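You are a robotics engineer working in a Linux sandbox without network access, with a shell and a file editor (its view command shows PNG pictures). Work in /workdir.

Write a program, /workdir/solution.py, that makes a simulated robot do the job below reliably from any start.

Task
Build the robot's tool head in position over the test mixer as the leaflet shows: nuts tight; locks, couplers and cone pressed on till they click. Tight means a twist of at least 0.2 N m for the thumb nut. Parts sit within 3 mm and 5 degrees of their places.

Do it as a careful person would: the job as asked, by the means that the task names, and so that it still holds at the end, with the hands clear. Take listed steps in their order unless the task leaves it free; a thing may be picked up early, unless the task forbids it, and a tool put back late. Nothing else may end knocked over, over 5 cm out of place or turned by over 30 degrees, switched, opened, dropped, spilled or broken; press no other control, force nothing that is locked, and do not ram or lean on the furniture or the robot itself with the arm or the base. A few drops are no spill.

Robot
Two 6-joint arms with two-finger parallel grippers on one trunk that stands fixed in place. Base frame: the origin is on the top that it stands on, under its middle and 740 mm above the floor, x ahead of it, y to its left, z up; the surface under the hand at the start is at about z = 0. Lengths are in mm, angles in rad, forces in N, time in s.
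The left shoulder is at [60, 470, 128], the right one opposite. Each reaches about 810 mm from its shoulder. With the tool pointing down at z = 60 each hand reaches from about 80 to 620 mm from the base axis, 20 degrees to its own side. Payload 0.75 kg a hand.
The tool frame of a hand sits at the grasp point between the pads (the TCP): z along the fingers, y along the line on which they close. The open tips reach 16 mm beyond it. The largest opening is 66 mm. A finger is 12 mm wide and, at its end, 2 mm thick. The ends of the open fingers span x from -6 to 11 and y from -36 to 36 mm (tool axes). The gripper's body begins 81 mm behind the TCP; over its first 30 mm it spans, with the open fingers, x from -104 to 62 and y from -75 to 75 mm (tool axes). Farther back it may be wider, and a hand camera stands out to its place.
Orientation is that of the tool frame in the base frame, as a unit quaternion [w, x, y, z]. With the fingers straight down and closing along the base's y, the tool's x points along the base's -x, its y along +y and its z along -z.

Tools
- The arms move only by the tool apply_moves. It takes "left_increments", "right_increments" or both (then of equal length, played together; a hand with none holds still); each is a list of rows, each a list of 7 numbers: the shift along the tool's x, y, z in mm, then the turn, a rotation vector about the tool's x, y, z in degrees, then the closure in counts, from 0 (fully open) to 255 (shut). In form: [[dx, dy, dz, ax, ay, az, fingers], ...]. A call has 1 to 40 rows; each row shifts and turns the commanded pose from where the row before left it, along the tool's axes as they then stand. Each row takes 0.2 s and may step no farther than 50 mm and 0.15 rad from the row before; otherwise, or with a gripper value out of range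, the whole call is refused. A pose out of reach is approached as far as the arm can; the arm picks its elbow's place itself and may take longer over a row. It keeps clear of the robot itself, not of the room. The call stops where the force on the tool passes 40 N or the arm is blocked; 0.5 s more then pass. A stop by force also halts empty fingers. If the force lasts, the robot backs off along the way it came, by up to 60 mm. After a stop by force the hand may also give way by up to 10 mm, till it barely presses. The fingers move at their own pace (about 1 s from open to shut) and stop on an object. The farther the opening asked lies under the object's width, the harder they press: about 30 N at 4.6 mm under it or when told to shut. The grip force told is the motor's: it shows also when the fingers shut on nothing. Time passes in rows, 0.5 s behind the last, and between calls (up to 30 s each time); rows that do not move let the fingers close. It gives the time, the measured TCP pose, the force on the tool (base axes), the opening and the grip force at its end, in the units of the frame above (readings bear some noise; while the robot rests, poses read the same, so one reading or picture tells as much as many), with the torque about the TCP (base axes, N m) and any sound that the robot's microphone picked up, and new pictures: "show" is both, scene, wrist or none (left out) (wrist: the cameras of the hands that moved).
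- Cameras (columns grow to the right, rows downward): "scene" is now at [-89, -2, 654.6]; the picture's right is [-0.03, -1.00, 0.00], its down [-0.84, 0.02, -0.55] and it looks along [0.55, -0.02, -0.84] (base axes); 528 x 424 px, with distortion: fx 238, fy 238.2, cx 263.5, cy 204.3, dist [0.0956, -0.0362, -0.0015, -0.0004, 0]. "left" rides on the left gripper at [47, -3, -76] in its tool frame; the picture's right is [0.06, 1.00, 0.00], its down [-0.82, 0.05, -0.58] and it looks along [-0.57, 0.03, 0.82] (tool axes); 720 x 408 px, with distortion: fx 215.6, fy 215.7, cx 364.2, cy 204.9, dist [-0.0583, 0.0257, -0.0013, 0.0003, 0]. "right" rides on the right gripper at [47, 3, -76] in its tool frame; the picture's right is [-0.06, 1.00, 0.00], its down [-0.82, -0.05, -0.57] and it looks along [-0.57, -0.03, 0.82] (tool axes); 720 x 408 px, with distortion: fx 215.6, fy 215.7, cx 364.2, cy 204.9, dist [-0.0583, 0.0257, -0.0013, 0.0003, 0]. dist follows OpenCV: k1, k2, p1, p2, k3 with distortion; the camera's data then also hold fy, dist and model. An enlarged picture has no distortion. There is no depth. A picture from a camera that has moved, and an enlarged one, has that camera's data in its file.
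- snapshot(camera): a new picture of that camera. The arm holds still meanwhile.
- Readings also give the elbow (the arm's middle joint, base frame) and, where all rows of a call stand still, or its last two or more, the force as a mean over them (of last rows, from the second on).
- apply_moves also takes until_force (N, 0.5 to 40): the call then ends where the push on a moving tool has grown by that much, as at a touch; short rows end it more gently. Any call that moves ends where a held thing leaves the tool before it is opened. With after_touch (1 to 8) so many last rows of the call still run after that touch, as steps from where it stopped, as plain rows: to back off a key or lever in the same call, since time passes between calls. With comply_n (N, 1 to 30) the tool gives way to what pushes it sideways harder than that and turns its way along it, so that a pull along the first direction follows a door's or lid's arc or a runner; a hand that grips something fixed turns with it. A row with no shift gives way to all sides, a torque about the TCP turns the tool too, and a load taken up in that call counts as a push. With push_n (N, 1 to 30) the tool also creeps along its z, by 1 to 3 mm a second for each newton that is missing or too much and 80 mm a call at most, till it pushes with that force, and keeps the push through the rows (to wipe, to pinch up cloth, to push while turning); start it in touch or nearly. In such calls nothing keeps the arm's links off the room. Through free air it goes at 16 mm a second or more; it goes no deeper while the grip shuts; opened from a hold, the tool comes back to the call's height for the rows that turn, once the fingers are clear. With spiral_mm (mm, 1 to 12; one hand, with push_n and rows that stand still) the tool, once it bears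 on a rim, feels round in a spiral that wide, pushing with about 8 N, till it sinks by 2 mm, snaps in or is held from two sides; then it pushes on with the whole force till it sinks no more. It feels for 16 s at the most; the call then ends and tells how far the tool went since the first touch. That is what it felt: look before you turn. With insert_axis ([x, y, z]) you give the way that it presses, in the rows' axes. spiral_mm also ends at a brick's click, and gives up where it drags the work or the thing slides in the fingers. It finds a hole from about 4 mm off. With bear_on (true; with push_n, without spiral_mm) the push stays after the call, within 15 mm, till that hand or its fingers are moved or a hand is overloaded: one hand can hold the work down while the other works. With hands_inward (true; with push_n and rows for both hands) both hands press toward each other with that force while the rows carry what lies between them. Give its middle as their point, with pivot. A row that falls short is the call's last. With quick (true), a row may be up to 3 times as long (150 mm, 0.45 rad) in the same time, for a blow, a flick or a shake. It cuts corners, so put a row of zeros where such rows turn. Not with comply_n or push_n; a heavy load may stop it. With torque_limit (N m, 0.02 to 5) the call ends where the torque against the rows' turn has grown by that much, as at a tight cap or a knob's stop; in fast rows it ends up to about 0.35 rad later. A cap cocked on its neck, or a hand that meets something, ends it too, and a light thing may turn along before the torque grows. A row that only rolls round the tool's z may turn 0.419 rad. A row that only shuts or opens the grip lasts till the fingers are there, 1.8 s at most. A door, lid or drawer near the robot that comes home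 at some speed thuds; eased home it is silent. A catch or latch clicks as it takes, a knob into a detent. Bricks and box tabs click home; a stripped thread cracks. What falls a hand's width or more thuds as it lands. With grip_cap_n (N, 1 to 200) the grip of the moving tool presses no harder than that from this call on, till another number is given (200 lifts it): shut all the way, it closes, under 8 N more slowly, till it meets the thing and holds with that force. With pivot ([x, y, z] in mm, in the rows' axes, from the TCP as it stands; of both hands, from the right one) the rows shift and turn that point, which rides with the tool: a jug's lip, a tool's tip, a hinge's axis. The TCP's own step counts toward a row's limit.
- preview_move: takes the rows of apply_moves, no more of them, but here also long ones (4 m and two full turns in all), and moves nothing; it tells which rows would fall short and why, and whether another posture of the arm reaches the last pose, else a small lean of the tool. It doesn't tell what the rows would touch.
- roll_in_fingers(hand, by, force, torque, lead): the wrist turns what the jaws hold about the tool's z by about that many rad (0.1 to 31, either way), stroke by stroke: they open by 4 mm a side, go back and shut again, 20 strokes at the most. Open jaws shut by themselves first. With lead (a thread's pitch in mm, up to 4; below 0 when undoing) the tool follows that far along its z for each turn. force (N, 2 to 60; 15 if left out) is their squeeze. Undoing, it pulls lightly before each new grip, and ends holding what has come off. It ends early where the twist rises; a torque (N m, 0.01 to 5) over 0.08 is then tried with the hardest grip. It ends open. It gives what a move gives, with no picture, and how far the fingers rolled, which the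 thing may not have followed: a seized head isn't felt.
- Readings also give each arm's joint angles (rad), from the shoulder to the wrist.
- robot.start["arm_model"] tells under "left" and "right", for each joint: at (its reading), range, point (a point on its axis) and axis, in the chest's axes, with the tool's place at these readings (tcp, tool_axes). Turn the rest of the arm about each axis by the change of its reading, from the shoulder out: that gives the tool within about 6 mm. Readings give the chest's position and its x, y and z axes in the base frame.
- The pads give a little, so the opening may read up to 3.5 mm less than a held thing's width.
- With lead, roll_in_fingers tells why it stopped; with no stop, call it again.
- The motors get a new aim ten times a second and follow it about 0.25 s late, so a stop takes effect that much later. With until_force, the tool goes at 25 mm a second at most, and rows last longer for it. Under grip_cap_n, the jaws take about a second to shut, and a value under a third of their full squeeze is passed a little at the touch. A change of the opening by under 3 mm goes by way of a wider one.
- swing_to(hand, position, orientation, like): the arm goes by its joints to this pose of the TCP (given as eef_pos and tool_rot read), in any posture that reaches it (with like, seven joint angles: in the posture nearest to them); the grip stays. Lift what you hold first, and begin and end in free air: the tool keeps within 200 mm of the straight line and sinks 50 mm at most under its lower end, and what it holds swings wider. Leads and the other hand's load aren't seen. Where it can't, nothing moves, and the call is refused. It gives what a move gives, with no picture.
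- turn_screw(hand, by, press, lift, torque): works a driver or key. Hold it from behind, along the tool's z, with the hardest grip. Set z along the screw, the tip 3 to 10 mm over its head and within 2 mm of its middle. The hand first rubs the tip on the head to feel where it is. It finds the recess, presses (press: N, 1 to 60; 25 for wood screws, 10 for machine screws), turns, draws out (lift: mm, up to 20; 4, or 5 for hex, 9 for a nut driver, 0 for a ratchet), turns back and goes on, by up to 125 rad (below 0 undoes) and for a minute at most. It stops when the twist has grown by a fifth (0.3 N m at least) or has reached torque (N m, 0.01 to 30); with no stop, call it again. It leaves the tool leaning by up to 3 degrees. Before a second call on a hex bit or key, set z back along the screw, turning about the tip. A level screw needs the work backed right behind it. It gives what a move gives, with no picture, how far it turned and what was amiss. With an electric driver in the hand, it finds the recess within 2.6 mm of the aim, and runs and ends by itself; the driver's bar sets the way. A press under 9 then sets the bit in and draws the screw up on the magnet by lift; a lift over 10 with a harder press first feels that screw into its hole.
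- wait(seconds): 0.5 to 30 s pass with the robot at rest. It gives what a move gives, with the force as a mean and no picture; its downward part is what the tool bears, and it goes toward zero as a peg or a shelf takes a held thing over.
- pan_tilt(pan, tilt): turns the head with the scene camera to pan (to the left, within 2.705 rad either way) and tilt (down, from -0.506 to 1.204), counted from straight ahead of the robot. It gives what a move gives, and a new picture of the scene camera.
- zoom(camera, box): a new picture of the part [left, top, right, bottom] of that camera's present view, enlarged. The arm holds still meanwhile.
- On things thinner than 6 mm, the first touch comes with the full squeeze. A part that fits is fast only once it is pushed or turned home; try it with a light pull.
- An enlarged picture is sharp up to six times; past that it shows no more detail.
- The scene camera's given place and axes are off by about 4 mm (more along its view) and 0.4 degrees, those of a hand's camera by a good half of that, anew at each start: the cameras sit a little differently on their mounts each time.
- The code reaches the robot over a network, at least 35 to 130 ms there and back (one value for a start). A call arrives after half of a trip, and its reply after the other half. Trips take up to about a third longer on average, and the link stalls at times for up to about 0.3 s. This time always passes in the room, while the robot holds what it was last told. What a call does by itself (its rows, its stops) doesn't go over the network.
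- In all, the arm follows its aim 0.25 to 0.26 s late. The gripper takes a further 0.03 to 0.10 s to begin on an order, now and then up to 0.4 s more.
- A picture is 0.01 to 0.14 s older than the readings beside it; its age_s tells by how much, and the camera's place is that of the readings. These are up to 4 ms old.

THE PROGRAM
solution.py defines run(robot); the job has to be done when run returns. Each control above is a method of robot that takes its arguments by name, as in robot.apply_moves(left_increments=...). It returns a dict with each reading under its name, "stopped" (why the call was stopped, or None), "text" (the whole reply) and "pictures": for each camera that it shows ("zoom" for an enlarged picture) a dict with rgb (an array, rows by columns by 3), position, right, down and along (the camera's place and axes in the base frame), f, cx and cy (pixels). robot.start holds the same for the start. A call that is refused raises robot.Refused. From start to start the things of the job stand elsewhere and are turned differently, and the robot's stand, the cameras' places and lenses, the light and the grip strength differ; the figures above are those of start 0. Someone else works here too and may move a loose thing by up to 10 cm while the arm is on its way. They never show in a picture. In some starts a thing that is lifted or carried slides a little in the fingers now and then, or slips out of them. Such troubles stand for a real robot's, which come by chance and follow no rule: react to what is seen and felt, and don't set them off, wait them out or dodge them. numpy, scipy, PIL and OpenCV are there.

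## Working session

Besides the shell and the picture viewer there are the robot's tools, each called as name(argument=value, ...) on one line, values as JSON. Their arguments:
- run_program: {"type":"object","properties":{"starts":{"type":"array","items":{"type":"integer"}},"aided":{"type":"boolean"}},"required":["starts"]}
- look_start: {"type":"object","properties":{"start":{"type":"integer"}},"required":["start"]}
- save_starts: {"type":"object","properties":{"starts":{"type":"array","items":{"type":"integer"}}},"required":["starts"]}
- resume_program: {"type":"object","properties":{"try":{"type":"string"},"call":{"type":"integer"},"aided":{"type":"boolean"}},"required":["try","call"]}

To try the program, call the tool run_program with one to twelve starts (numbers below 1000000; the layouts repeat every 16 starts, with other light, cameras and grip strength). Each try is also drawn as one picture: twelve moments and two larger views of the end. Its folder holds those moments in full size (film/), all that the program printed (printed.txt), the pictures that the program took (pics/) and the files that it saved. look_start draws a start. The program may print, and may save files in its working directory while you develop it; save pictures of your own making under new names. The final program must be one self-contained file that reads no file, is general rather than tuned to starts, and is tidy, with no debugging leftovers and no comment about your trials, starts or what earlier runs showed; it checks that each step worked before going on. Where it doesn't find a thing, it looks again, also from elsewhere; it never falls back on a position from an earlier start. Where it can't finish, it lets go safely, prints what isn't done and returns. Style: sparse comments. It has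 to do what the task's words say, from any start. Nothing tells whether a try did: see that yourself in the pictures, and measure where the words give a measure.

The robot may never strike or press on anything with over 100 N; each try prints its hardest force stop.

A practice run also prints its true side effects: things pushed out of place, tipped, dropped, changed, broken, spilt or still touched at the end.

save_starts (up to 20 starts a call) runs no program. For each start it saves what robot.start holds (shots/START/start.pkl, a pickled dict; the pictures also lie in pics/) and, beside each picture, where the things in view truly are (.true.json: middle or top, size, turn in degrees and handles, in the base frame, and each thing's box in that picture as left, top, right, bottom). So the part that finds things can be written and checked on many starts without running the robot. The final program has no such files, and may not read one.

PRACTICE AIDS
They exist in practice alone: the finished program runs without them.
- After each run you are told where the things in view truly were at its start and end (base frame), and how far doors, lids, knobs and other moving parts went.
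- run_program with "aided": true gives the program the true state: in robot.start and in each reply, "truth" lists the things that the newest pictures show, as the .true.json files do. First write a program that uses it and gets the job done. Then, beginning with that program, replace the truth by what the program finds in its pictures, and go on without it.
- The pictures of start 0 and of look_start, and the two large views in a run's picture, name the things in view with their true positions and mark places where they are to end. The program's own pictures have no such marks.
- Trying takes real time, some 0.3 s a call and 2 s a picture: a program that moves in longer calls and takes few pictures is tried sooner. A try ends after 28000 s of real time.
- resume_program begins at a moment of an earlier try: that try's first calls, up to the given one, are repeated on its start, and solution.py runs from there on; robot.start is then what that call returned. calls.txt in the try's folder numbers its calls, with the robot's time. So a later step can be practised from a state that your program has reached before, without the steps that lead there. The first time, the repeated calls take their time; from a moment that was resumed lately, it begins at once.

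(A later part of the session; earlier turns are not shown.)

```bash
cd /workdir; cat src/a_geom.py src/b_vision.py src/c_parts.py
```

```text
"""Builds the tool head over the test mixer, step by step as the leaflet shows.

Lengths are in mm. Every part has an edge model; the cameras lay these models on their pictures to tell
where the parts are, and the same fits keep a model of each arm's true pose up to date.
"""
from devtools import DEV  #dev
import re
from collections import namedtuple
from contextlib import suppress
from itertools import cycle, permutations, product

import cv2
import numpy as np
from scipy.spatial import cKDTree
from scipy.spatial.transform import Rotation

inv = np.linalg.inv
norm = np.linalg.norm
SIDES = (-1, 1)


class Trouble(Exception):
    """A step did not go as planned."""


# ---------------------------------------------------------------- poses

def pose(p=(0, 0, 0), R=np.eye(3)):
    T = np.eye(4)
    T[:3, :3], T[:3, 3] = R, p
    return T


def spin(v):
    return cv2.Rodrigues(np.array(v, float))[0]


def turn_of(R):
    return Rotation.from_matrix(R[:3, :3]).as_rotvec()


def about_y(degrees):
    return spin([0, np.radians(degrees), 0])


def about_z(degrees):
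    return spin([0, 0, np.radians(degrees)])


def yaw_of(T):
    return np.degrees(np.arctan2(T[1, 0] - T[0, 1], T[0, 0] + T[1, 1]))


def tilt_of(T):
    return np.degrees(np.arccos(np.clip(T[2, 2], -1, 1)))


def twist(v):
    return pose(v[:3], spin(v[3:]))


def twist_of(T):
    return np.r_[T[:3, 3], turn_of(T)]


def carry(T, P):
    return np.asarray(P, float) @ T[:3, :3].T + T[:3, 3]


def raised(T, dz):
    return pose((0, 0, dz)) @ T


def between(A, B, share):
    return pose(A[:3, 3] + share * (B[:3, 3] - A[:3, 3]), A[:3, :3] @ spin(share * turn_of(inv(A) @ B)))


def cube(p, half):
    return p + half * np.array([(i, j, k) for i in SIDES for j in SIDES for k in SIDES])


def spread(mm, degrees):
    """The covariance of a pose that may be off by so much along and about its axes."""
    return np.diag(np.r_[np.broadcast_to(mm, 3), np.radians(np.broadcast_to(degrees, 3))] ** 2 + 1e-10)


# ---------------------------------------------------------------- shapes

def block(x, y, sx, sy, z0, z1, soft=0.0):
    return 'block', np.array([x, y, (z0 + z1) / 2]), np.array([sx, sy, z1 - z0]) / 2, soft


def rod(x, y, d, z0, z1, top=None, soft=0.0):
    return 'rod', np.array([x, y, (z0 + z1) / 2]), np.array([d, top or d, z1 - z0]) / 2, soft


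def ring(x, y, d, z):
    return 'ring', np.array([x, y, z], float), np.array([d, d, 0]) / 2, 0.0


def patch(x, y, z, sx, sy, sz=0):
    return 'patch', np.array([x, y, z], float), np.array([sx, sy, sz]) / 2, 0.0


def wire(a, b):
    return 'wire', (np.array(a) + b) / 2, (np.array(b) - a) / 2, 0.0


def hulls(shape):
    """The corner points of each solid of a shape."""
    a = np.linspace(0, 2 * np.pi, 16, endpoint=False)
    for kind, c, h, _ in shape:
        if kind == 'block':
            yield cube(c, h)
        elif kind == 'rod':
            yield c + np.vstack([np.c_[r * np.cos(a), r * np.sin(a), 0 * a + z] for r, z in ((h[0], -h[2]), (h[1], h[2]))])


def outline(shape, eye, step):
    """Points on the edges of a shape that face the eye, and the edges' directions."""
    P, D = [], []

    def line(a, b):
        n = max(2, int(norm(b - a) / step))
        P.append(a + np.outer((np.arange(n) + 0.5) / n, b - a))
        D.append(np.tile((b - a) / norm(b - a), (n, 1)))

    def arc(c, r, mid, half):
        n = max(6, int(2 * half * r / step))
        a = mid + half * (2 * (np.arange(n) + 0.5) / n - 1)
        P.append(c + r * np.c_[np.cos(a), np.sin(a), 0 * a])
        D.append(np.c_[-np.sin(a), np.cos(a), 0 * a])

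    for kind, c, h, soft in shape:
        e = eye - c
        if kind in ('block', 'patch'):
            h = h - 0.3 * soft
            for k, i, j in ((0, 1, 2), (1, 2, 0), (2, 0, 1)):
                for si in (-1, 1)[:2 if h[i] else 1]:
                    for sj in (-1, 1)[:2 if h[j] else 1]:
                        if h[k] and (kind == 'patch' or si * e[i] > h[i] or sj * e[j] > h[j]):
                            a = np.zeros(3)
                            a[i], a[j] = si * h[i], sj * h[j]
                            line(c + a - np.eye(3)[k] * h[k], c + a + np.eye(3)[k] * h[k])
        elif kind == 'wire':
            line(c - h, c + h)
        elif kind == 'ring':
            arc(c, h[0], 0, np.pi)
        else:
            mid = np.arctan2(e[1], e[0])
            reach = (h[0] + h[1]) / 2 + e[2] * (h[1] - h[0]) / (2 * h[2])
            half = np.arccos(np.clip(reach / np.hypot(e[0], e[1]), -1, 1))
            for r, s in ((h[0], -1), (h[1], 1)):
                width = np.pi if s * e[2] > h[2] else half
                if width > 0.2:
                    arc(c + [0, 0, s * (h[2] - 0.3 * soft)], r - 0.3 * soft, mid, width)
            for a in (mid - half, mid + half) if 0.2 < half < 3 else ():
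                out = np.array([np.cos(a), np.sin(a), 0])
                line(c + h[0] * out - [0, 0, h[2] - soft], c + h[1] * out + [0, 0, h[2] - soft])
    return np.vstack(P), np.vstack(D)


def hidden(P, eye, shape, grow=-0.45):
    """Which points the solids of a shape hide from the eye."""
    out = np.zeros(len(P), bool)
    D = eye - P
    D[np.abs(D) < 1e-9] = 1e-9
    for kind, c, h, soft in shape:
        if kind not in ('block', 'rod'):
            continue
        Q = P - c
        h = np.maximum(h + grow - 0.3 * soft, 0.05)
        a, b = (-h - Q) / D, (h - Q) / D
        near, far = np.minimum(a, b), np.maximum(a, b)
        if kind == 'block':
            near, far = near.max(1), far.min(1)
        else:
            dd, qd = (D[:, :2] ** 2).sum(1), (Q[:, :2] * D[:, :2]).sum(1)
            root = np.sqrt(np.maximum(qd ** 2 - dd * ((Q[:, :2] ** 2).sum(1) - h[:2].min() ** 2), 0))
            near = np.maximum(near[:, 2], (-qd - root) / dd)
            far = np.minimum(far[:, 2], (-qd + root) / dd)
        out |= (np.maximum(near, 0) < np.minimum(far, 1))
    return out
from a_geom import *  #dev


# ---------------------------------------------------------------- pictures

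class Picture:
    def __init__(self, data):
        self.rgb = np.ascontiguousarray(data['rgb'])
        self.f, self.c = float(data['f']), np.array([data['cx'], data['cy']], float)
        self.size = np.array(self.rgb.shape[1::-1])
        axes = np.c_[data['right'], data['down'], data['along']]
        self.cam = pose(data['position'], Rotation.from_matrix(axes).as_matrix())
        self.tone = np.log(self.rgb.astype(np.float32) + 25)
        self.mask = np.zeros(self.rgb.shape[:2], bool)
        self.blurred = {}

    def smooth(self, sigma):
        if sigma not in self.blurred:
            self.blurred[sigma] = cv2.GaussianBlur(self.tone, (0, 0), sigma)
        return self.blurred[sigma]

    def project(self, P):
        Q = carry(inv(self.cam), P)
        return self.f * Q[..., :2] / np.maximum(Q[..., 2:], 1) + self.c

    def on_level(self, uv, z):
        d = self.cam[:3, :3] @ np.r_[(np.asarray(uv) - self.c) / self.f, 1]
        return self.cam[:3, 3] + d * (z - self.cam[2, 3]) / d[2]

    def mat(self):
        """The tone of the blue mat in this picture."""
        tones = self.tone[::4, ::4][~self.mask[::4, ::4]]
        blueness = tones[:, 2] - tones[:, 0]
        return np.median(tones[blueness > np.percentile(blueness, 88) - 0.1], 0)

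    def scale(self, p):
        return self.f / norm(p - self.cam[:3, 3])

    def clear(self, uv, margin=3):
        ok = ((uv > margin) & (uv < self.size - 1 - margin)).all(1)
        u, v = uv[ok].round().astype(int).T
        ok[ok] = ~self.mask[v, u]
        return ok

    def covered(self, solids, grow):
        """The pixels that convex solids cover, each given by its corner points."""
        out = np.zeros(self.mask.shape, np.uint8)
        for P in solids:
            hull = cv2.convexHull(np.clip(self.project(P), -9000, 9000).round().astype(np.int32))
            cv2.fillConvexPoly(out, hull, 1)
            if grow:
                cv2.polylines(out, [hull], True, 1, 2 * int(grow))
        return out > 0

    def edges(self, things, others=(), pixels=5):
        """The visible edge points of placed shapes, and their directions."""
        eye = self.cam[:3, 3]
        Ps, Ds = [], []
        for shape, T in things:
            P, D = outline(shape, carry(inv(T), eye), max(0.6, pixels / self.scale(T[:3, 3])))
            Ps.append(carry(T, P))
            Ds.append(D @ T[:3, :3].T)
        P, D = np.vstack(Ps), np.vstack(Ds)
        keep = (P - eye) @ self.cam[:3, 2] > 20
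        keep &= (np.abs(self.project(P) - self.size / 2) < self.size / 2 + 60).all(1)
        P, D = P[keep], D[keep]
        for shape, T in [*things, *others]:
            keep = ~hidden(carry(inv(T), P), carry(inv(T), eye), shape)
            P, D = P[keep], D[keep]
        return P, D

    def normals(self, P, D):
        uv = self.project(P)
        t = self.project(P + 0.1 * D) - uv
        t /= norm(t, axis=1, keepdims=True) + 1e-9
        return uv, np.c_[-t[:, 1], t[:, 0]]

    def nearest_edge(self, uv, n, reach):
        """How far along each normal the likeliest edge lies, and how distinct it is."""
        step = max(0.5, reach / 6)
        s = np.arange(-15, 16) * step
        tone = self.smooth(0.8 if step < 1 else 1.4 if step < 2 else 2.2)
        line = 0
        for side in (-2, 0, 2):
            at = (uv + side * n[:, ::-1] * [1, -1])[:, None] + s[:, None] * n[:, None]
            line = line + cv2.remap(tone, at.astype(np.float32), None, cv2.INTER_LINEAR,
                                    borderMode=cv2.BORDER_REPLICATE) / 3
        g = norm(line[:, 2:] - line[:, :-2], axis=2) / (2 * min(step, 1.5))
        mid, before, after = g[:, 1:-1], g[:, :-2], g[:, 2:]
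        strength = np.where((mid >= before) & (mid > after), mid ** 2 / (mid ** 2 + 0.03 ** 2), 0)
        rank = strength * mid ** 0.25 * np.exp(-0.5 * (s[2:-2] / reach) ** 2)
        i, k = np.arange(len(uv)), rank.argmax(1)
        bend = np.minimum(before[i, k] - 2 * mid[i, k] + after[i, k], -1e-9)
        return s[2:-2][k] + step * np.clip(0.5 * (before[i, k] - after[i, k]) / bend, -1, 1), strength[i, k]


def disc(radius):
    return cv2.getStructuringElement(cv2.MORPH_ELLIPSE, (2 * int(radius) + 1,) * 2)


def shifts(pic, P, D, reach, tolerance, most):
    """The picture shifts, within reach, that lay the most edge points on like edges."""
    cell = max(1.0, tolerance / 1.5)
    r = int(reach / cell) + 1
    uv, n = pic.normals(P, D)
    low = np.clip(uv.min(0) - reach - 10, 0, pic.size - 20).astype(int)
    high = np.clip(uv.max(0) + reach + 10, low + 20, pic.size).astype(int)
    part = np.s_[low[1]:high[1], low[0]:high[0]]
    small = cv2.resize(pic.smooth(0.8)[part], None, fx=1 / cell, fy=1 / cell, interpolation=cv2.INTER_AREA)
    blind = cv2.resize(pic.mask[part].astype(np.float32), small.shape[1::-1]) > 0
    gx, gy = cv2.Scharr(small, -1, 1, 0) / 32, cv2.Scharr(small, -1, 0, 1) / 32
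    total = (gx ** 2 + gy ** 2).sum(2)
    at = np.floor((uv - low + 0.5) / cell).astype(int)
    kind = np.round(np.arctan2(n[:, 1], n[:, 0]) / np.pi * 8).astype(int) % 8
    inside = ((at >= -r) & (at < np.array(small.shape[1::-1]) + r)).all(1)
    score = np.zeros((2 * r + 1, 2 * r + 1), np.float32)
    for k in range(8):
        g = ((gx * np.cos(k * np.pi / 8) + gy * np.sin(k * np.pi / 8)) ** 2).sum(2)
        like = g / (g + 0.05 ** 2) * (g / (total + 1e-9)) ** 3
        like[blind] = 0.15
        like = np.pad(cv2.GaussianBlur(like, (0, 0), 0.8), 2 * r, constant_values=0.15)
        for u, v in at[inside & (kind == k)] + r:
            score += like[v:v + 2 * r + 1, u:u + 2 * r + 1]
    peaks = np.argwhere(score == cv2.dilate(score, np.ones((5, 5))))
    peaks = peaks[np.argsort(-score[tuple(peaks.T)])[:most]]
    return (peaks[:, ::-1] - r) * cell


class Fit:
    """The rigid move that lays the edges of placed shapes on a picture.

    prior is the covariance of that move in the axes of frame; search and reach are in mm.
    """

    def __init__(self, pic, things, others, frame, prior, search=0.0, reach=1.5, guesses=(np.zeros(6),)):
        self.pic, self.frame, self.stiffness = pic, frame, inv(prior)
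        self.x, self.score, self.count, self.cov, self.move = np.zeros(6), 0.0, 0, prior, np.eye(4)
        P, D = pic.edges(things, others)
        if len(P) < 15:
            return
        self.scale = pic.scale(np.median(P, 0))
        starts = list(guesses)
        for x in guesses if search else ():
            M = self.move_of(x)
            A = self.slopes(carry(M, P)).mean(0)
            gain = prior @ A.T @ inv(A @ prior @ A.T + np.eye(2))
            found = shifts(pic, carry(M, P), D @ M[:3, :3].T, search * self.scale, reach * self.scale, 3)
            starts += [x + gain @ shift for shift in found]
        fine = self.fine = max(1.5, 0.3 * self.scale)
        ladder = np.geomspace(max(reach * self.scale, fine), fine, 7)
        thin = slice(None, None, len(P) // 350 + 1)
        tried = [self.refine(x, ladder, P[thin], D[thin]) for x in starts]
        most = max(t[2] for t in tried) or 1
        x = max(tried, key=lambda t: t[1] * (t[2] / most) ** 0.5 * np.exp(-0.01 * t[0] @ self.stiffness @ t[0]))[0]
        M = self.move_of(x)
        P, D = pic.edges([(shape, M @ T) for shape, T in things], others)
        self.x, self.score, self.count, H = self.refine(x, [1.5 * fine, fine, fine], carry(inv(M), P), D @ M[:3, :3])
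        self.cov, self.move = inv(H), self.move_of(self.x)

    def move_of(self, x):
        return self.frame @ twist(x) @ inv(self.frame)

    def slopes(self, P):
        pic = self.pic
        Q = carry(inv(pic.cam), P)
        A = np.zeros((len(P), 2, 3))
        A[:, 0, 0] = A[:, 1, 1] = 1
        A[:, :, 2] = -Q[:, :2] / Q[:, 2:]
        A = (A * (pic.f / Q[:, 2])[:, None, None]) @ (pic.cam[:3, :3].T @ self.frame[:3, :3])
        return np.concatenate([A, np.cross(carry(inv(self.frame), P)[:, None], A)], 2)

    def refine(self, x, reaches, points, directions):
        H, score, count = self.stiffness, 0.0, 0
        for px in reaches:
            M = self.move_of(x)
            P = carry(M, points)
            uv, n = self.pic.normals(P, directions @ M[:3, :3].T)
            ok = self.pic.clear(uv)
            if ok.sum() < 15:
                return x, 0.0, 0, H
            off, strength = self.pic.nearest_edge(uv[ok], n[ok], px)
            J = np.einsum('ni,nij->nj', n[ok], self.slopes(P[ok]))
            noise, dx = max(0.5, 0.2 * self.scale) * px / self.fine * np.sqrt(max(1, ok.sum() / 60)), np.zeros(6)
            for _ in range(4):
                w = strength / (1 + ((off - J @ dx) / (0.5 * px)) ** 2) ** 2 / noise ** 2
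                H = (J.T * w) @ J + self.stiffness
                dx = np.linalg.solve(H, (J.T * w) @ off - self.stiffness @ x)
            x = x + dx
            near = np.exp(-0.5 * ((off - J @ dx) / max(1.2, 0.25 * self.scale)) ** 2)
            score, count = float((strength * near).mean()), int(ok.sum())
        return x, score, count, H


class Camera:
    """Takes undistorted pictures of a part of a camera's view."""

    def __init__(self, robot, name):
        data = robot.start['pictures'][name]
        self.robot, self.name = robot, name
        self.lens = np.array([[data['f'], 0, data['cx']], [0, data['f'], data['cy']], [0, 0, 1]])
        self.dist = np.array(data['dist'] if data.get('dist') is not None else np.zeros(5), float)
        self.size = np.array(np.shape(data['rgb'])[1::-1], float)

    def take(self, points=None, closest=6.0):
        """points are in the camera's axes; the picture is enlarged as far as they stay in it."""
        low, high = np.zeros(2), self.size
        if points is not None:
            rays = np.c_[np.clip(points[:, :2] / np.maximum(points[:, 2:], 1), -1.6, 1.6), np.ones(len(points))]
            uv = cv2.projectPoints(rays, np.zeros(3), np.zeros(3), self.lens, self.dist)[0][:, 0]
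            low, high = np.clip(uv.min(0), 0, self.size), np.clip(uv.max(0), 0, self.size)
        span = self.size * max(((high - low) / self.size).max(), 1 / closest)
        corner = np.clip((low + high - span) / 2, 0, self.size - span)
        box = [int(v) for v in np.r_[corner, corner + span].round()]
        return Picture(self.robot.zoom(camera=self.name, box=box)['pictures']['zoom'])
from b_vision import *  #dev


# ---------------------------------------------------------------- parts

# Paints as lightness, warmth and purpleness against the mat, with their tolerances.
YELLOW = (0.15, 1.75, -0.58), (0.25, 0.4, 0.18)
RED = (-0.33, 1.5, 0.55), (0.35, 0.4, 0.2)
BRASS = (-0.22, 1.55, -0.35), (0.25, 0.35, 0.15)
TAN = (-0.1, 1.1, -0.17), (0.35, 0.25, 0.1)
ORANGE = (-0.1, 1.7, 0.02), (0.3, 0.4, 0.2)
BLUE = (-0.05, -0.8, -0.05), (0.35, 0.35, 0.18)
BLACK = (-1.17, 0.28, 0.0), (0.3, 0.3, 0.18)
STEEL = (0.28, 0.38, 0.01), (0.22, 0.15, 0.1)
SLATE = (-0.37, 0.33, 0.01), (0.22, 0.13, 0.1)
CREAM = (0.52, 0.5, -0.02), (0.2, 0.17, 0.1)


class Kind:
    """A kind of part, in its own axes: x ahead, y along its length, z up from its foot.

    face: the size and height of its most telling painted face; ways: in how many turns about z it looks the
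    same (0: round); width and tips: how wide it is where it is gripped, and how far down the fingertips go;
    entry: how far above its seat it first meets its mate; sunk: how deep it stands in the tray; weight in N;
    falls: the turns about x and y, in degrees, in which it can come to lie.
    """

    def __init__(self, name, shape, face, paint, ways, width=0.0, tips=0.0, entry=0.0, sunk=0.0, weight=0.0,
                 fastens=None, falls=((0, 90), (0, 180))):
        self.name, self.shape, self.face, self.paint, self.ways = name, shape, face, paint, ways
        self.width, self.tips, self.entry, self.sunk = width, tips, entry, sunk
        self.weight, self.fastens = weight, fastens
        self.corners = np.vstack(list(hulls(shape)))
        self.height = self.corners[:, 2].max()
        self.radius = norm(self.corners[:, :2], axis=1).max()
        self.size, self.rests = max(self.radius, self.height / 2), [np.eye(4)]
        for turn in falls:
            T = pose(R=spin(np.radians([*turn, 0]))) @ pose((0, 0, -self.height / 2))
            self.rests.append(raised(T, -carry(T, self.corners)[:, 2].min()))


def screws(x, y, z):
    return [ring(i * x, j * y, d, z - dz) for i in SIDES for j in SIDES for d, dz in ((6.2, 0.3), (2.1, 0))]


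POST_TOP, PIN_TOP, CUP_TOP, CUP_FLOOR = 94, 116.6, 48.4, 16
PINS, STUDS, SLOTS = 82, 48, 23.5
SENSOR_PORTS, AIR_PORTS = (21.5, 20), (-21.5, 20)

DOCK = Kind('dock', [
    block(0, 0, 120, 220, 0, 10, 1), block(0, 0, 62, 64.4, 10, 15.3, 1), block(-43.6, 0, 25.4, 68, 9, 43.8, 1.5),
    rod(0, 0, 50.1, 16, CUP_TOP), ring(0, 0, 37.2, CUP_TOP), *screws(53, 103, 12.7),
    *(block(0, s * PINS, 40, 22, 10, POST_TOP, 1) for s in SIDES),
    *(rod(0, s * PINS, 8, POST_TOP, PIN_TOP, soft=2) for s in SIDES)], (120, 220, 10), SLATE, 1)
TRAY = Kind('tray', [
    block(0, 0, 120.4, 200.4, 0, 6, 1), block(0, 15, 90, 160, 6, 20), *screws(53, 93, 8)],
    (120, 200, 6), CREAM, 1)
VIAL = Kind('setting vial', [
    rod(0, 0, 31, 0, 36), rod(0, 0, 31, 36, 44), rod(0, 0, 31, 44, 53), rod(0, 0, 35, 53, 62, soft=1)],
    (35, 35, 62), YELLOW, 0, width=35, tips=50, entry=CUP_TOP - CUP_FLOOR, falls=((0, 87), (0, 180)))
PLATE = Kind('carrier plate', [
    block(0, 0, 52, 192, 0, 10), *(ring(0, s * PINS, 9.3, 10) for s in SIDES),
    *(rod(0, s * STUDS, 5.9, 10, 86, soft=1.5) for s in SIDES), *(patch(0, s * SLOTS, 9.8, 17.4, 9) for s in SIDES)],
    (52, 192, 10), STEEL, 2, width=52, tips=2, entry=PIN_TOP - POST_TOP, weight=2.7, falls=((0, 90), (0, 107)))
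FINGER = Kind('gripper finger', [block(0, 0, 28, 14, 46, 57, 1), block(0, 0, 15.6, 7.7, 0, 46)],
              (28, 14, 57), TAN, 2, width=28, tips=48, entry=46, sunk=14, falls=((86, 0), (0, 82), (0, 180)))
LOCK = Kind('dock lock', [rod(0, 0, 17.7, 0, 17.7, soft=1.3), ring(0, 0, 11, 0)],
            (18, 18, 18), RED, 0, width=18, tips=6, entry=PIN_TOP - POST_TOP - 10, fastens='click')
BODY = Kind('gripper body', [
    block(0, 0, 60, 120, 12.8, 34), patch(-30, 0, 23.8, 0, 70, 16),
    *(block(0, s * STUDS, 52.4, 24, 0, 12.8) for s in SIDES), *(ring(0, s * STUDS, 7.4, 34) for s in SIDES),
    *(ring(SENSOR_PORTS[0], s * SENSOR_PORTS[1], d, 34.4) for s in SIDES for d in (16.1, 12.6)),
    *(ring(AIR_PORTS[0], s * AIR_PORTS[1], d, 34.4) for s in SIDES for d in (12, 8.1))],
    (60, 120, 34), STEEL, 1, width=60, tips=21, entry=76, weight=3.4,
    falls=((0, 90), (0, -90), (90, 0), (-90, 0), (0, 180)))
SENSOR = Kind('finger sensor', [rod(0, 0, 14, 16.5, 32.7, soft=0.5), ring(0, 0, 7.3, 33.1), rod(0, 0, 11.8, 0, 16.5, soft=1)],
              (14, 14, 33), ORANGE, 0, width=14, tips=21, entry=14, sunk=14)
COUPLER = Kind('air coupler', [
    rod(0, 0, 15, 8.2, 15.6, soft=0.5), rod(0, 0, 13.5, 15.6, 26.7, soft=1), ring(0, 0, 5.2, 27), rod(0, 0, 7, 0, 8.2)],
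    (14, 14, 27), BLUE, 0, width=14, tips=17, entry=7.5, sunk=8, fastens='click')
SLEEVE = Kind('spacer sleeve', [rod(0, 0, 17.6, 0, 19.8), ring(0, 0, 7.5, 19.8), ring(0, 0, 7.5, 0)],
              (18, 18, 20), BLACK, 0, width=18, tips=8, entry=42, falls=((0, 90),))
BAR = Kind('flange bar', [
    block(0, 0, 23.9, 123.9, 1.5, 7.5), *(ring(0, s * STUDS, 7.1, 8) for s in SIDES), rod(0, 0, 12, 8, 20, top=9.5)],
    (24, 124, 8), BLACK, 2, width=24, tips=1.5, entry=22, falls=((0, 90), (0, 121)))
NUT = Kind('thumb nut', [
    rod(0, 0, 25.9, 3.8, 13.6, soft=1), ring(0, 0, 6.4, 14), ring(0, 0, 24.5, 14),
    rod(0, 0, 13.8, 0, 4), ring(0, 0, 7, 0), ring(0, 0, 24.5, 3.6)],
    (25, 25, 14), BRASS, 0, width=26, tips=4, entry=14, fastens='thread')
CONE = Kind('changer cone', [
    rod(0, 0, 39.7, 0, 6), rod(0, 0, 40.3, 6, 10.2), rod(0, 0, 40, 10.2, 16.5), rod(0, 0, 21.5, 16.5, 32, top=15)],
    (40, 40, 16), STEEL, 0, width=40, tips=5, entry=12, fastens='click', falls=((0, 90), (0, 129)))
TRAY_TOP = 20
THREAD = 6.0


class Thing:
    def __init__(self, kind, T):
        self.kind, self.T = kind, T
        self.cov = spread((3, 3, 0), (0, 0, 1.5 if kind.ways or self.toppled else 0))
        self.caught, self.fast, self.thread, self.borne = kind.sunk, not kind.fastens, THREAD, 0.0

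    @property
    def toppled(self):
        return tilt_of(self.T) > 40

    @property
    def placed(self):
        return self.kind.shape, self.T

    @property
    def solids(self):
        return [carry(self.T, P) for P in hulls(self.kind.shape)]

    @property
    def middle(self):
        return carry(self.T, (0, 0, self.kind.height / 2))
```

```bash
cd /workdir; cat src/d_survey.py src/f_plan.py
```

```text
from c_parts import *  #dev


# ---------------------------------------------------------------- finding things

MAT = np.log(np.float32([113, 140, 170]))
ROOM_LOW, ROOM_HIGH = np.array([-200, -800]), np.array([900, 800])
LEAFLET_SLOPE = 1.7
Match = namedtuple('Match', 'merit T fit')


def height_at(heights, P):
    at = np.clip((P[..., :2] - ROOM_LOW).round().astype(int), 0, ROOM_HIGH - ROOM_LOW - 1)
    return heights[at[..., 0], at[..., 1]]


class TopView(Picture):
    """Pictures from one place, redrawn as if the camera looked straight down: a pixel is 1 mm of the table."""

    def __init__(self, pictures, low, high):
        eye = pictures[0].cam[:3, 3]
        self.low = np.array(low, int)
        x, y = np.mgrid[self.low[0]:int(high[0]), self.low[1]:int(high[1])]
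        table = np.dstack([x, y, 0 * x])
        tone, seen = np.zeros((*x.shape, 3), np.float32), np.zeros(x.shape, bool)
        for pic in pictures:
            at = pic.project(table).astype(np.float32)
            valid = cv2.remap(np.pad(~pic.mask[2:-2, 2:-2], 2).astype(np.uint8), at, None, cv2.INTER_NEAREST) > 0
            tone[valid] = cv2.remap(pic.tone - pic.mat(), at, None, cv2.INTER_LINEAR)[valid]
            seen |= valid
        super().__init__(dict(rgb=np.uint8(np.clip(np.exp(tone + MAT) - 25, 0, 255)), position=eye, f=eye[2],
                              cx=eye[1] - self.low[1], cy=eye[0] - self.low[0],
                              right=(0, 1, 0), down=(1, 0, 0), along=(0, 0, -1)))
        self.mask = cv2.dilate((~seen).astype(np.uint8), disc(2)) > 0
        colour = cv2.transform(tone, np.array([[1 / 3, 1 / 3, 1 / 3], [1, 0, -1], [0.5, -1, 0.5]]))
        self.colour = cv2.resize(colour, None, fx=0.5, fy=0.5, interpolation=cv2.INTER_AREA)
        light, warmth, purple = cv2.split(cv2.blur(colour, (3, 3)))
        self.bare = (light > -0.75) & (light < 0.3) & (np.abs(warmth) < 0.2) & (np.abs(purple) < 0.15)

    def painted(self, paint):
        """How like the paint each pixel is, at half size."""
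        off = (((self.colour - np.float32(paint[0])) / np.float32(paint[1])) ** 2).sum(2)
        return np.exp(-off ** 2 / 12)

    def likely(self, kind, foot, like, within):
        """The poses in which the kind's face covers the most of its paint and has the least of it around."""
        sx, sy, z = kind.face
        grow = self.f / (self.f - foot - z) / 2
        n = int((kind.radius + 12) * grow)
        v, u = np.mgrid[-n:n + 1, -n:n + 1] / grow
        best, best_yaw = np.full(like.shape, -1, np.float32), np.zeros(like.shape)
        for yaw in np.radians(np.arange(-90, 90, 9) if kind.ways else [0]):
            a, b = v * np.cos(yaw) + u * np.sin(yaw), u * np.cos(yaw) - v * np.sin(yaw)
            beyond = np.maximum(abs(a) - sx / 2, abs(b) - sy / 2) if kind.ways else np.hypot(a, b) - sx / 2
            inner, outer = beyond < 0, (beyond > 2) & (beyond < 9)
            score = cv2.filter2D(like, -1, np.float32(inner / inner.sum() - outer / outer.sum()))
            best_yaw[score > best] = np.degrees(yaw)
            best = np.maximum(best, score)
        peaks = np.argwhere((best == cv2.dilate(best, np.ones((13, 13)))) & (best > 0.15))
        found = [(self.on_level(2 * at[::-1] + 0.5, foot + z), best_yaw[tuple(at)], best[tuple(at)]) for at in peaks]
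        found = sorted((f for f in found if within(f[0])), key=lambda f: -f[2])[:4]
        return [pose((*p[:2], foot), about_z(yaw)) for p, yaw, score in found if score > 0.65 * found[0][2]]

    def unexplained(self, known):
        """The pixels that show no known thing, or only one so low that a part may lie on it."""
        solids = [P for t in known for P in t.solids if t.kind.width or P[:, 2].max() > TRAY_TOP + 1]
        return np.float32(~self.covered(solids, 2) & ~self.mask)

    def blots(self, kind, known, backdrop, within, any_paint):
        """Where there are patches that may be of this kind and that nothing known accounts for, the likeliest first."""
        like = self.painted(kind.paint)
        if any_paint:
            like = np.maximum(like, 0.7 * cv2.resize(np.float32(~self.bare), like.shape[::-1]))
        table = 2 * np.dstack(np.indices(like.shape)) + self.low
        for z in range(0, 270, 15):
            like[height_at(backdrop, table + (self.cam[:2, 3] - table) * z / self.f) > z] = 0
        like = cv2.blur(like * cv2.resize(self.unexplained(known), like.shape[::-1]), (3, 3))
        count, labels, stats, centres = cv2.connectedComponentsWithStats(np.uint8(like > 0.4))
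        area, face = 4 * stats[:, 4], kind.face[0] * kind.face[1]
        sized = [i for i in range(1, count) if 0.1 * face < area[i] < 4 * kind.radius * max(kind.height, 2 * kind.radius)]
        sized.sort(key=lambda i: -like[labels == i].mean() * min(1, area[i] / face) ** 0.5)
        places = [self.on_level(2 * centres[i] + 0.5, min(kind.face[0], 30) / 2) for i in sized]
        return [p for p in places if within(p)][:3]

    def find(self, kind, known, within, foot=0.0):
        """The pose of an upright part of this kind that is none of the known things, or None."""
        explained = self.covered([P for t in known for P in t.solids], 2) | self.mask
        taken = self.covered([P for t in known if t.kind is not TRAY for P in t.solids], 0) | self.mask
        like = self.painted(kind.paint)
        free = cv2.resize(np.float32(~taken), like.shape[::-1])
        sx, sy, z = kind.face
        face = next(hulls([block(0, 0, sx, sy, z, z) if kind.ways else rod(0, 0, sx, z, z)]))
        best, least = None, 0.0
        for T in self.likely(kind, foot, like * free, within):
            for turn in (0, 180) if kind.ways == 1 else (0,):
                guess = T @ pose(R=about_z(turn))
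                fit = Fit(self, [(kind.shape, guess)], [t.placed for t in known], guess,
                          spread((15, 15, 0), (0, 0, 6 if kind.ways else 0)), search=20, reach=4 if kind.ways else 2)
                thing = Thing(kind, fit.move @ guess)
                on_face = cv2.resize(np.float32(self.covered([carry(thing.T, face)], 0)), like.shape[::-1]) * free
                paint = (like * on_face).sum() / (on_face.sum() + 1)
                around = self.covered(thing.solids, 10) & ~self.covered(thing.solids, 4)
                alone = (self.bare | explained)[around].mean() if around.any() else 0
                DEV.log('   cand', kind.name, thing.T[:2, 3], yaw_of(thing.T), float(paint), fit.score, float(alone))  #dev
                merit = fit.score ** 2 * paint ** 0.5 * alone
                if fit.score > 0.5 and paint > (0.15 if fit.score > 0.85 else 0.3) and alone > 0.55 and merit > least:
                    best, least = thing.T, merit
        return best

    def strangers(self, known):
        """How high unknown things ahead may be over each pixel's place, by how far their images stretch.

        The leaflet, which is white, leans back from its front edge.
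        """
        other = ~self.bare & ~self.mask & ~self.covered([P for t in known for P in t.solids], 6)
        other = cv2.morphologyEx(other.astype(np.uint8), cv2.MORPH_OPEN, disc(3))
        other = cv2.morphologyEx(other, cv2.MORPH_CLOSE, disc(5))
        radii = np.arange(200, 1300)
        angles = np.radians(np.arange(-50, 50, 0.1))[:, None]
        at = np.dstack([self.c[0] + radii * np.sin(angles), self.c[1] + radii * np.cos(angles)])
        rays = cv2.remap(other, at.astype(np.float32), None, cv2.INTER_NEAREST) > 0
        end = np.minimum.accumulate(np.where(rays, radii[-1], radii)[:, ::-1], 1)[:, ::-1]
        front = np.maximum.accumulate(np.where(rays, 0, radii), 1)
        v, u = np.mgrid[:self.size[1], :self.size[0]] - self.c[::-1, None, None]
        at = np.float32(np.dstack([np.hypot(u, v) - radii[0], (np.degrees(np.arctan2(u, v)) + 50) / 0.1]))
        tall, sloping = (cv2.remap(np.float32(rays * z), at, None, cv2.INTER_NEAREST)
                         for z in (self.f * (1 - radii / end) + 5, LEAFLET_SLOPE * (radii - front) + 15))
        white = cv2.resize(self.painted(CREAM), self.size) * other
        leaflet = cv2.blur(white, (120, 120)) > 0.2 * cv2.blur(np.float32(other), (120, 120))
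        return np.where(leaflet, other * cv2.dilate(np.minimum(tall, sloping), np.ones((1, 141))), tall)


def ground(p, others):
    """The height of the highest flat top at a place."""
    return max([0.0] + [carry(T, c)[2] + h[2] for shape, T in others for kind, c, h, _ in shape
                        if kind == 'block' and (abs(carry(inv(T), p) - c) < h)[:2].all()])


class Inspection:
    """Close pictures of a part from several sides, from which to tell how it lies."""

    SLACK = spread(2, 1)

    def __init__(self, kind, point, pictures, known):
        self.kind, self.point, self.pictures = kind, point, pictures
        self.centre, self.others = (0, 0, kind.height / 2), [t.placed for t in known]
        self.painted = next(hulls([block(0, 0, 0.7 * kind.face[0], 0.7 * kind.face[1], kind.tips, kind.face[2])]))
        self.tops = [TopView([pic], point[:2] - 2 * kind.size - 60, point[:2] + 2 * kind.size + 60) for pic in pictures]
        self.likes = [cv2.resize(top.painted(kind.paint), top.size) * top.unexplained(known) for top in self.tops]

    def fits(self, T, prior, search):
        """For each picture, the part's best pose near T."""
        frame, found = pose(carry(T, self.centre)), []
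        for pic, top, like in zip(self.pictures, self.tops, self.likes):
            fit = Fit(pic, [(self.kind.shape, T)], self.others, frame, prior, search, reach=1 + 0.06 * search)
            on_paint = top.covered([carry(fit.move @ T, self.painted)], 0)
            paint = like[on_paint].sum() / (on_paint.sum() + 1)
            found.append(Match(max(0.0, fit.score - 0.45) * fit.count ** 0.5 * min(paint, 0.3), fit.move @ T, fit))
        return found

    def agreed(self, T, prior):
        """The pose near T on which the pictures agree."""
        for search in (20 + 0.5 * self.kind.size, 6):
            matches, stiffness, pull = self.fits(T, prior + self.SLACK, search), inv(prior), np.zeros(6)
            for fit in (m.fit for m in matches if m.merit > 0.4 * max(m.merit for m in matches)):
                told = inv(fit.cov) - fit.stiffness
                trust = inv(np.eye(6) + told @ self.SLACK)
                stiffness, pull = stiffness + trust @ told, pull + trust @ inv(fit.cov) @ fit.x
            T = matches[0].fit.move_of(np.linalg.solve(stiffness, pull)) @ T
        merits = sorted(m.merit for m in self.fits(T, 2 * self.SLACK, 5))
        near = norm(carry(T, self.centre)[:2] - self.point[:2]) < self.kind.size + 25
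        return Match(sum(merits) * (near and merits[-2:][0] > 0.3), T, None)

    def lie(self):
        """The part's pose, upright, fallen or leaning on something, or None."""
        kind, search, lies = self.kind, 20 + 0.5 * self.kind.size, []
        feet = {ground(self.point + (*d, 0), self.others) for d in product(np.linspace(-1, 1, 5) * kind.size, repeat=2)}
        for rest in kind.rests:
            yaws = range(0, 360, 12 if kind.size > 50 else 20) if kind.ways or abs(rest[2, 2]) < 0.9 else (0,)
            for foot in sorted(feet)[:3]:
                guesses = [pose((*self.point[:2], foot), about_z(yaw)) @ rest for yaw in yaws]
                found = [m for T in guesses for m in self.fits(T, spread((20, 20, 0), (0, 0, 8)), search)]
                found = [self.agreed(m.T, spread((20, 20, 0), (0, 0, 3))) for m in sorted(found, key=lambda m: -m.merit)[:4]]
                lies.append(best := max(found, key=lambda m: m.merit))
                DEV.log('   lie', kind.name, f'{tilt_of(rest):.0f}', foot, best.merit)  #dev
                if feet != {0}:
                    leaning = self.agreed(best.T, spread(10, 12))
                    lies.append(leaning._replace(merit=0.8 * leaning.merit))
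                    DEV.log('      leaning', f'{tilt_of(leaning.T):.0f}', leaning.T[2, 3] - rest[2, 3], leaning.merit)  #dev
        merit, T, _ = max(lies, key=lambda m: m.merit)
        if merit and not kind.ways:
            T = pose(T[:3, 3], about_z(np.degrees(np.arctan2(T[1, 2], T[0, 2]))) @ about_y(tilt_of(T)))
        return T if merit else None
from e_arm import *  #dev


# ---------------------------------------------------------------- planning

MARGINS = 2, 5, 9, 20
TRAVEL, HEADROOM = 3, 15
LEANS = 0, 10, 20, 30, 40, -15, -30
STEEP_LEANS = 0, 20, 45, 50, 55, -20, -35, -40
PAD, TIP = np.array([3.0, 0, 12]), np.array([4.0, 0, 16])
ALIKE = np.array([30, 30, 30, 0.2, 0.2, 0.5])
ROBOT_PARTS = [rod(0, 0, 100, 0, 30), rod(0, 0, 64, 0, 700),
               *(part for s in SIDES for part in (rod(60, s * 470, 200, 0, 85), rod(60, s * 470, 144, 0, 180)))]


# The tool's pose in a part's axes, the part's width there, and how far it stands over the fingertips.
Grip = namedtuple('Grip', 'T width over')
Hold = namedtuple('Hold', 'cost arm grip at')
Carry = namedtuple('Carry', 'cost arm grip start end')
NO_WAY = Carry(np.inf, None, None, None, None)


class Room:
    """Height maps of all that stands on the table, widened by each of the margins."""

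    def __init__(self, strangers, solids):
        self.maps = []
        solids = sorted([*solids, *hulls(ROBOT_PARTS)], key=lambda P: P[:, 2].max())
        for margin, unknown in zip(MARGINS, strangers):
            heights = np.zeros(unknown.shape, np.float32)
            for P in solids:
                hull = cv2.convexHull((P[:, :2] - ROOM_LOW)[:, ::-1].round().astype(np.int32))
                cv2.fillConvexPoly(heights, hull, P[:, 2].max())
                cv2.polylines(heights, [hull], True, P[:, 2].max(), 2 * margin)
            self.maps.append(np.maximum(heights, unknown))

    def under(self, level, P):
        return height_at(self.maps[level], P)

    def lift(self, P, level=TRAVEL):
        """How far the points have to be raised to pass safely over everything."""
        return max(0.0, (self.under(level, P) + HEADROOM - P[:, 2]).max())

    def blocks(self, P):
        return (self.under(0, P) > P[:, 2] + 3).sum() > 5

    def roominess(self, P):
        """How many of the margins the points keep; the lowest of them may come close to what is below."""
        rise = 0.25 * (P[:, 2] - P[:, 2].min())
        for level, margin in enumerate(MARGINS):
            if (self.under(level, P) + np.minimum(margin, rise) - 0.5 > P[:, 2]).any():
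                return level
        return len(MARGINS)


def turns(kind):
    return [pose(R=about_z(a)) for a in np.arange(0, 360, 360 / kind.ways if kind.ways else 15)]


def tips_at(W, z):
    return raised(W, z - carry(W, FINGER_PIECES[0])[:, 2].min())


def grips(kind):
    """Ways to hold an upright part."""
    pad = PAD * [0.2, 1, 1] if kind.fastens == 'thread' else PAD
    own = cKDTree(skin(kind.shape, 4))
    for lean in LEANS:
        for yaw in ((0,), (90, -90), (90,))[kind.ways]:
            G = tips_at(pose(R=upright(yaw, lean)) @ pose(-pad), kind.tips)
            if own.query(carry(G, HAND_POINTS))[0].min() > 6:
                yield Grip(G, kind.width, kind.face[2] - kind.tips)


def peg_grips():
    """Ways to hold the bar by its peg."""
    return [Grip(tips_at(pose(R=upright(yaw, lean)) @ pose(-PAD), 9.5), 11.5, BAR.height - 9.5)
            for lean in LEANS for yaw in range(0, 180, 20)]


def side_grips(kind, T):
    """Ways to hold a fallen part so that it can be turned about the line on which the fingers close."""
    centre, heights = carry(T, (0, 0, (kind.tips + kind.face[2]) / 2)), carry(T, kind.corners)[:, 2]
    for axis, width in enumerate(kind.face[:2]) if kind.ways else [(1, kind.width)]:
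        yaw = np.degrees(np.arctan2(T[1, axis], T[0, axis]))
        for side, lean in product(SIDES, STEEP_LEANS) if abs(T[2, axis]) < 0.2 and width < WIDEST else ():
            W = pose(centre, upright(yaw + 90 * side, lean)) @ pose(-PAD)
            tips = max(heights.min() + 1.5, carry(W, FINGER_PIECES[0])[:, 2].min())
            yield Grip(inv(T) @ tips_at(W, tips), width, heights.max() - tips)


def pokes(kind):
    """Poses of the tool that put the shut fingertips on a round part's top."""
    return [Grip(pose((-0.15 * kind.face[0] * np.sign(lean), 0, kind.height), upright(0, lean)) @ pose(-TIP - (0, 0, 0.5)), 0, 0)
            for lean in LEANS]


def opening_for(grip):
    return min(WIDEST, grip.width + 11) if grip.width else 0


def from_base(arm, P):
    """How far the points are from where the robot stops short of its own base."""
    low = P[P[:, 2] < 90]
    return (norm(low[:, :2] - arm.shoulder[:2], axis=1) - 116 + 0.5 * np.maximum(25 - low[:, 2], 0)).min(initial=99)


def above(arm, T, height):
    """The pose from which the hand comes down to T; it slants in where the arm's base is near."""
    out = T[:3, 3] - arm.shoulder
    slope = 0.5 * np.clip((175 - norm(out[:2])) / 25, 0, 1) * (T[2, 3] < 60)
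    return pose(np.r_[slope * min(height, 60) * out[:2] / norm(out[:2]), height]) @ T


def posture_cost(arm, T):
    slack = arm.slack(T)
    q = arm.joints(T)
    return 10 * max(0, 0.3 - slack) + 3 * max(0, 1 - q[2]) + 0.25 * abs(q[5]) if slack > 0.03 else np.inf


def beside(arm, room, T, opening, load):
    """The nearest pose beside T from which the hand can rise over everything, or None."""
    P = arm.points(T, opening, load)
    for far in (20, 45):
        for a in np.radians(np.arange(0, 360, 45)):
            shift = far * np.array([np.cos(a), np.sin(a), 0])
            S = pose(shift) @ T
            if (arm.overreach(raised(S, room.lift(P + shift))) < 10 and arm.slack(S) > 0
                    and all(room.lift(P + share * shift, 0) < HEADROOM - 5 for share in (0.25, 0.5, 0.75, 1))):
                return S
    return None


def room_cost(arm, room, T, opening, load, rise):
    """How awkward a pose is to come down to and to leave, or infinity."""
    P = arm.points(T, opening)
    roomy, base = room.roominess(P), from_base(arm, P)
    if not roomy or base < -3:
        return np.inf
    lift = room.lift(arm.points(T, opening, load)) if base > 25 else 80
    if arm.overreach(raised(T, lift)) > 15 and beside(arm, room, raised(T, rise), opening, load) is not None:
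        lift, roomy = rise, 1
    top = above(arm, T, max(rise + 20, lift))
    low, high = arm.overreach(above(arm, T, rise)), arm.overreach(top)
    if low > 3 or high > 15 or arm.slack(arm.within_reach(top)) < 0:
        return np.inf
    if base <= 25 and not room.roominess(arm.points(above(arm, T, 30), opening)):
        return np.inf
    return (0, 4, 1.5, 0.5, 0)[roomy] + 2 * low + high / 3 + max(0, 20 - base) / 3


def pose_cost(arm, T, leaning, banned):
    alike = sum(norm(twist_of(inv(B) @ T) / ALIKE) < 1 for B in banned)
    return posture_cost(arm, T) + leaning * ((180 - tilt_of(T)) / 15) ** 2 + 4 * alike


def hold(arm, room, kind, T, grip, rise, leaning=0.2, banned=()):
    """The best way to hold a part with this grip where it stands at T; at is the part's pose for it."""
    G, opening, load = grip.T, opening_for(grip), carry(inv(grip.T), skin(kind.shape))
    options = [P for P in (T @ turn for turn in turns(kind)) if abs((P @ G)[2, 1]) < 0.2 and (P @ G)[2, 2] < -0.5]
    costs = [pose_cost(arm, P @ G, leaning, banned) for P in options]
    best = Hold(np.inf, arm, grip, None)
    for i in np.argsort(costs):
        if costs[i] < best.cost:
            cost = costs[i] + room_cost(arm, room, options[i] @ G, opening, load, rise)
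            if cost < best.cost:
                best = Hold(cost, arm, grip, options[i])
    return best


def cheapest(ways):
    return min(ways, key=lambda way: way.cost, default=NO_WAY)


def best_carry(starts, ends):
    return cheapest(Carry(a.cost + b.cost, a.arm, a.grip, a.at, b.at) for a, b in zip(starts, ends))


def route(arm, room, goal):
    """Poses that lead the hand and its load over everything to the goal."""
    load = carry(arm.held, skin(arm.load.kind.shape)) if arm.load else None
    ends = arm.tool, goal

    def clear_of_tall(T):
        hemmed = arm.overreach(raised(T, room.lift(arm.points(T, arm.opening, load)))) > 15
        S = beside(arm, room, T, arm.opening, load) if hemmed else None
        return T if S is None else S

    start, goal = map(clear_of_tall, ends)
    qa, qb = arm.joints(start), arm.joints(goal)
    n = int(max(norm(goal[:3, 3] - start[:3, 3]) / 20, np.abs(qb - qa).max() / 0.085)) + 2
    shares = np.linspace(0, 1, n)

    def lift_for(T):
        lift = room.lift(arm.points(T, arm.opening, load))
        if arm.overreach(raised(T, lift)):
            lift += room.lift(arm.points(arm.within_reach(raised(T, lift)), arm.opening, load))
        return lift

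    best = None
    for bow, ahead in (0, 0), (-50, 0), (50, 0), (50, 1), (-110, 0), (110, 0), (110, 1), (-110, 1), (-180, 0):
        poses = []
        for s in shares:
            p = start[:3, 3] + s * (goal[:3, 3] - start[:3, 3])
            out = np.eye(3)[0] if ahead else (p - arm.shoulder) * [1, 1, 0]
            poses.append(pose(p + bow * np.sin(np.pi * s) * out / norm(out), arm.links(qa + s * (qb - qa))[5][:3, :3]))
        z = np.array([T[2, 3] for T in poses])
        need = z + [lift_for(T) for T in poses]
        need = np.array([need[max(0, i - 1):i + 2].max() if 0 < i < n - 1 else need[i] for i in range(n)])
        need = np.minimum(np.maximum.accumulate(need), np.maximum.accumulate(need[::-1])[::-1])
        poses = [raised(T, dz) for T, dz in zip(poses, need - z)]
        near = min(norm(T[:2, 3] - arm.shoulder[:2]) for T in poses[1:])
        cost = need.max() + 0.2 * abs(bow) + 3 * max(0, 170 - near) + 3 * max(map(arm.overreach, poses))
        if min(arm.slack(arm.within_reach(T)) for T in poses) > -0.06 and (best is None or cost < best[0]):
            best = cost, poses
        if best and best[0] < max(need[0], need[-1]) + 20 + 0.2 * abs(bow):
            break
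    if best is None:
        raise Trouble(f'the {arm.side} arm finds no free way')
    poses = [ends[0], *([] if start is ends[0] else [start]), *best[1], goal, *([] if goal is ends[1] else [ends[1]])]
    legs = np.diff([T[:3, 3] for T in poses], axis=0)
    legs /= norm(legs, axis=1, keepdims=True) + 1e-6
    sharp = np.r_[norm(np.diff(legs, axis=0), axis=1) > 0.8, False]
    return [T for T, corner in zip(poses[1:], sharp) for _ in range(1 + corner)]
```

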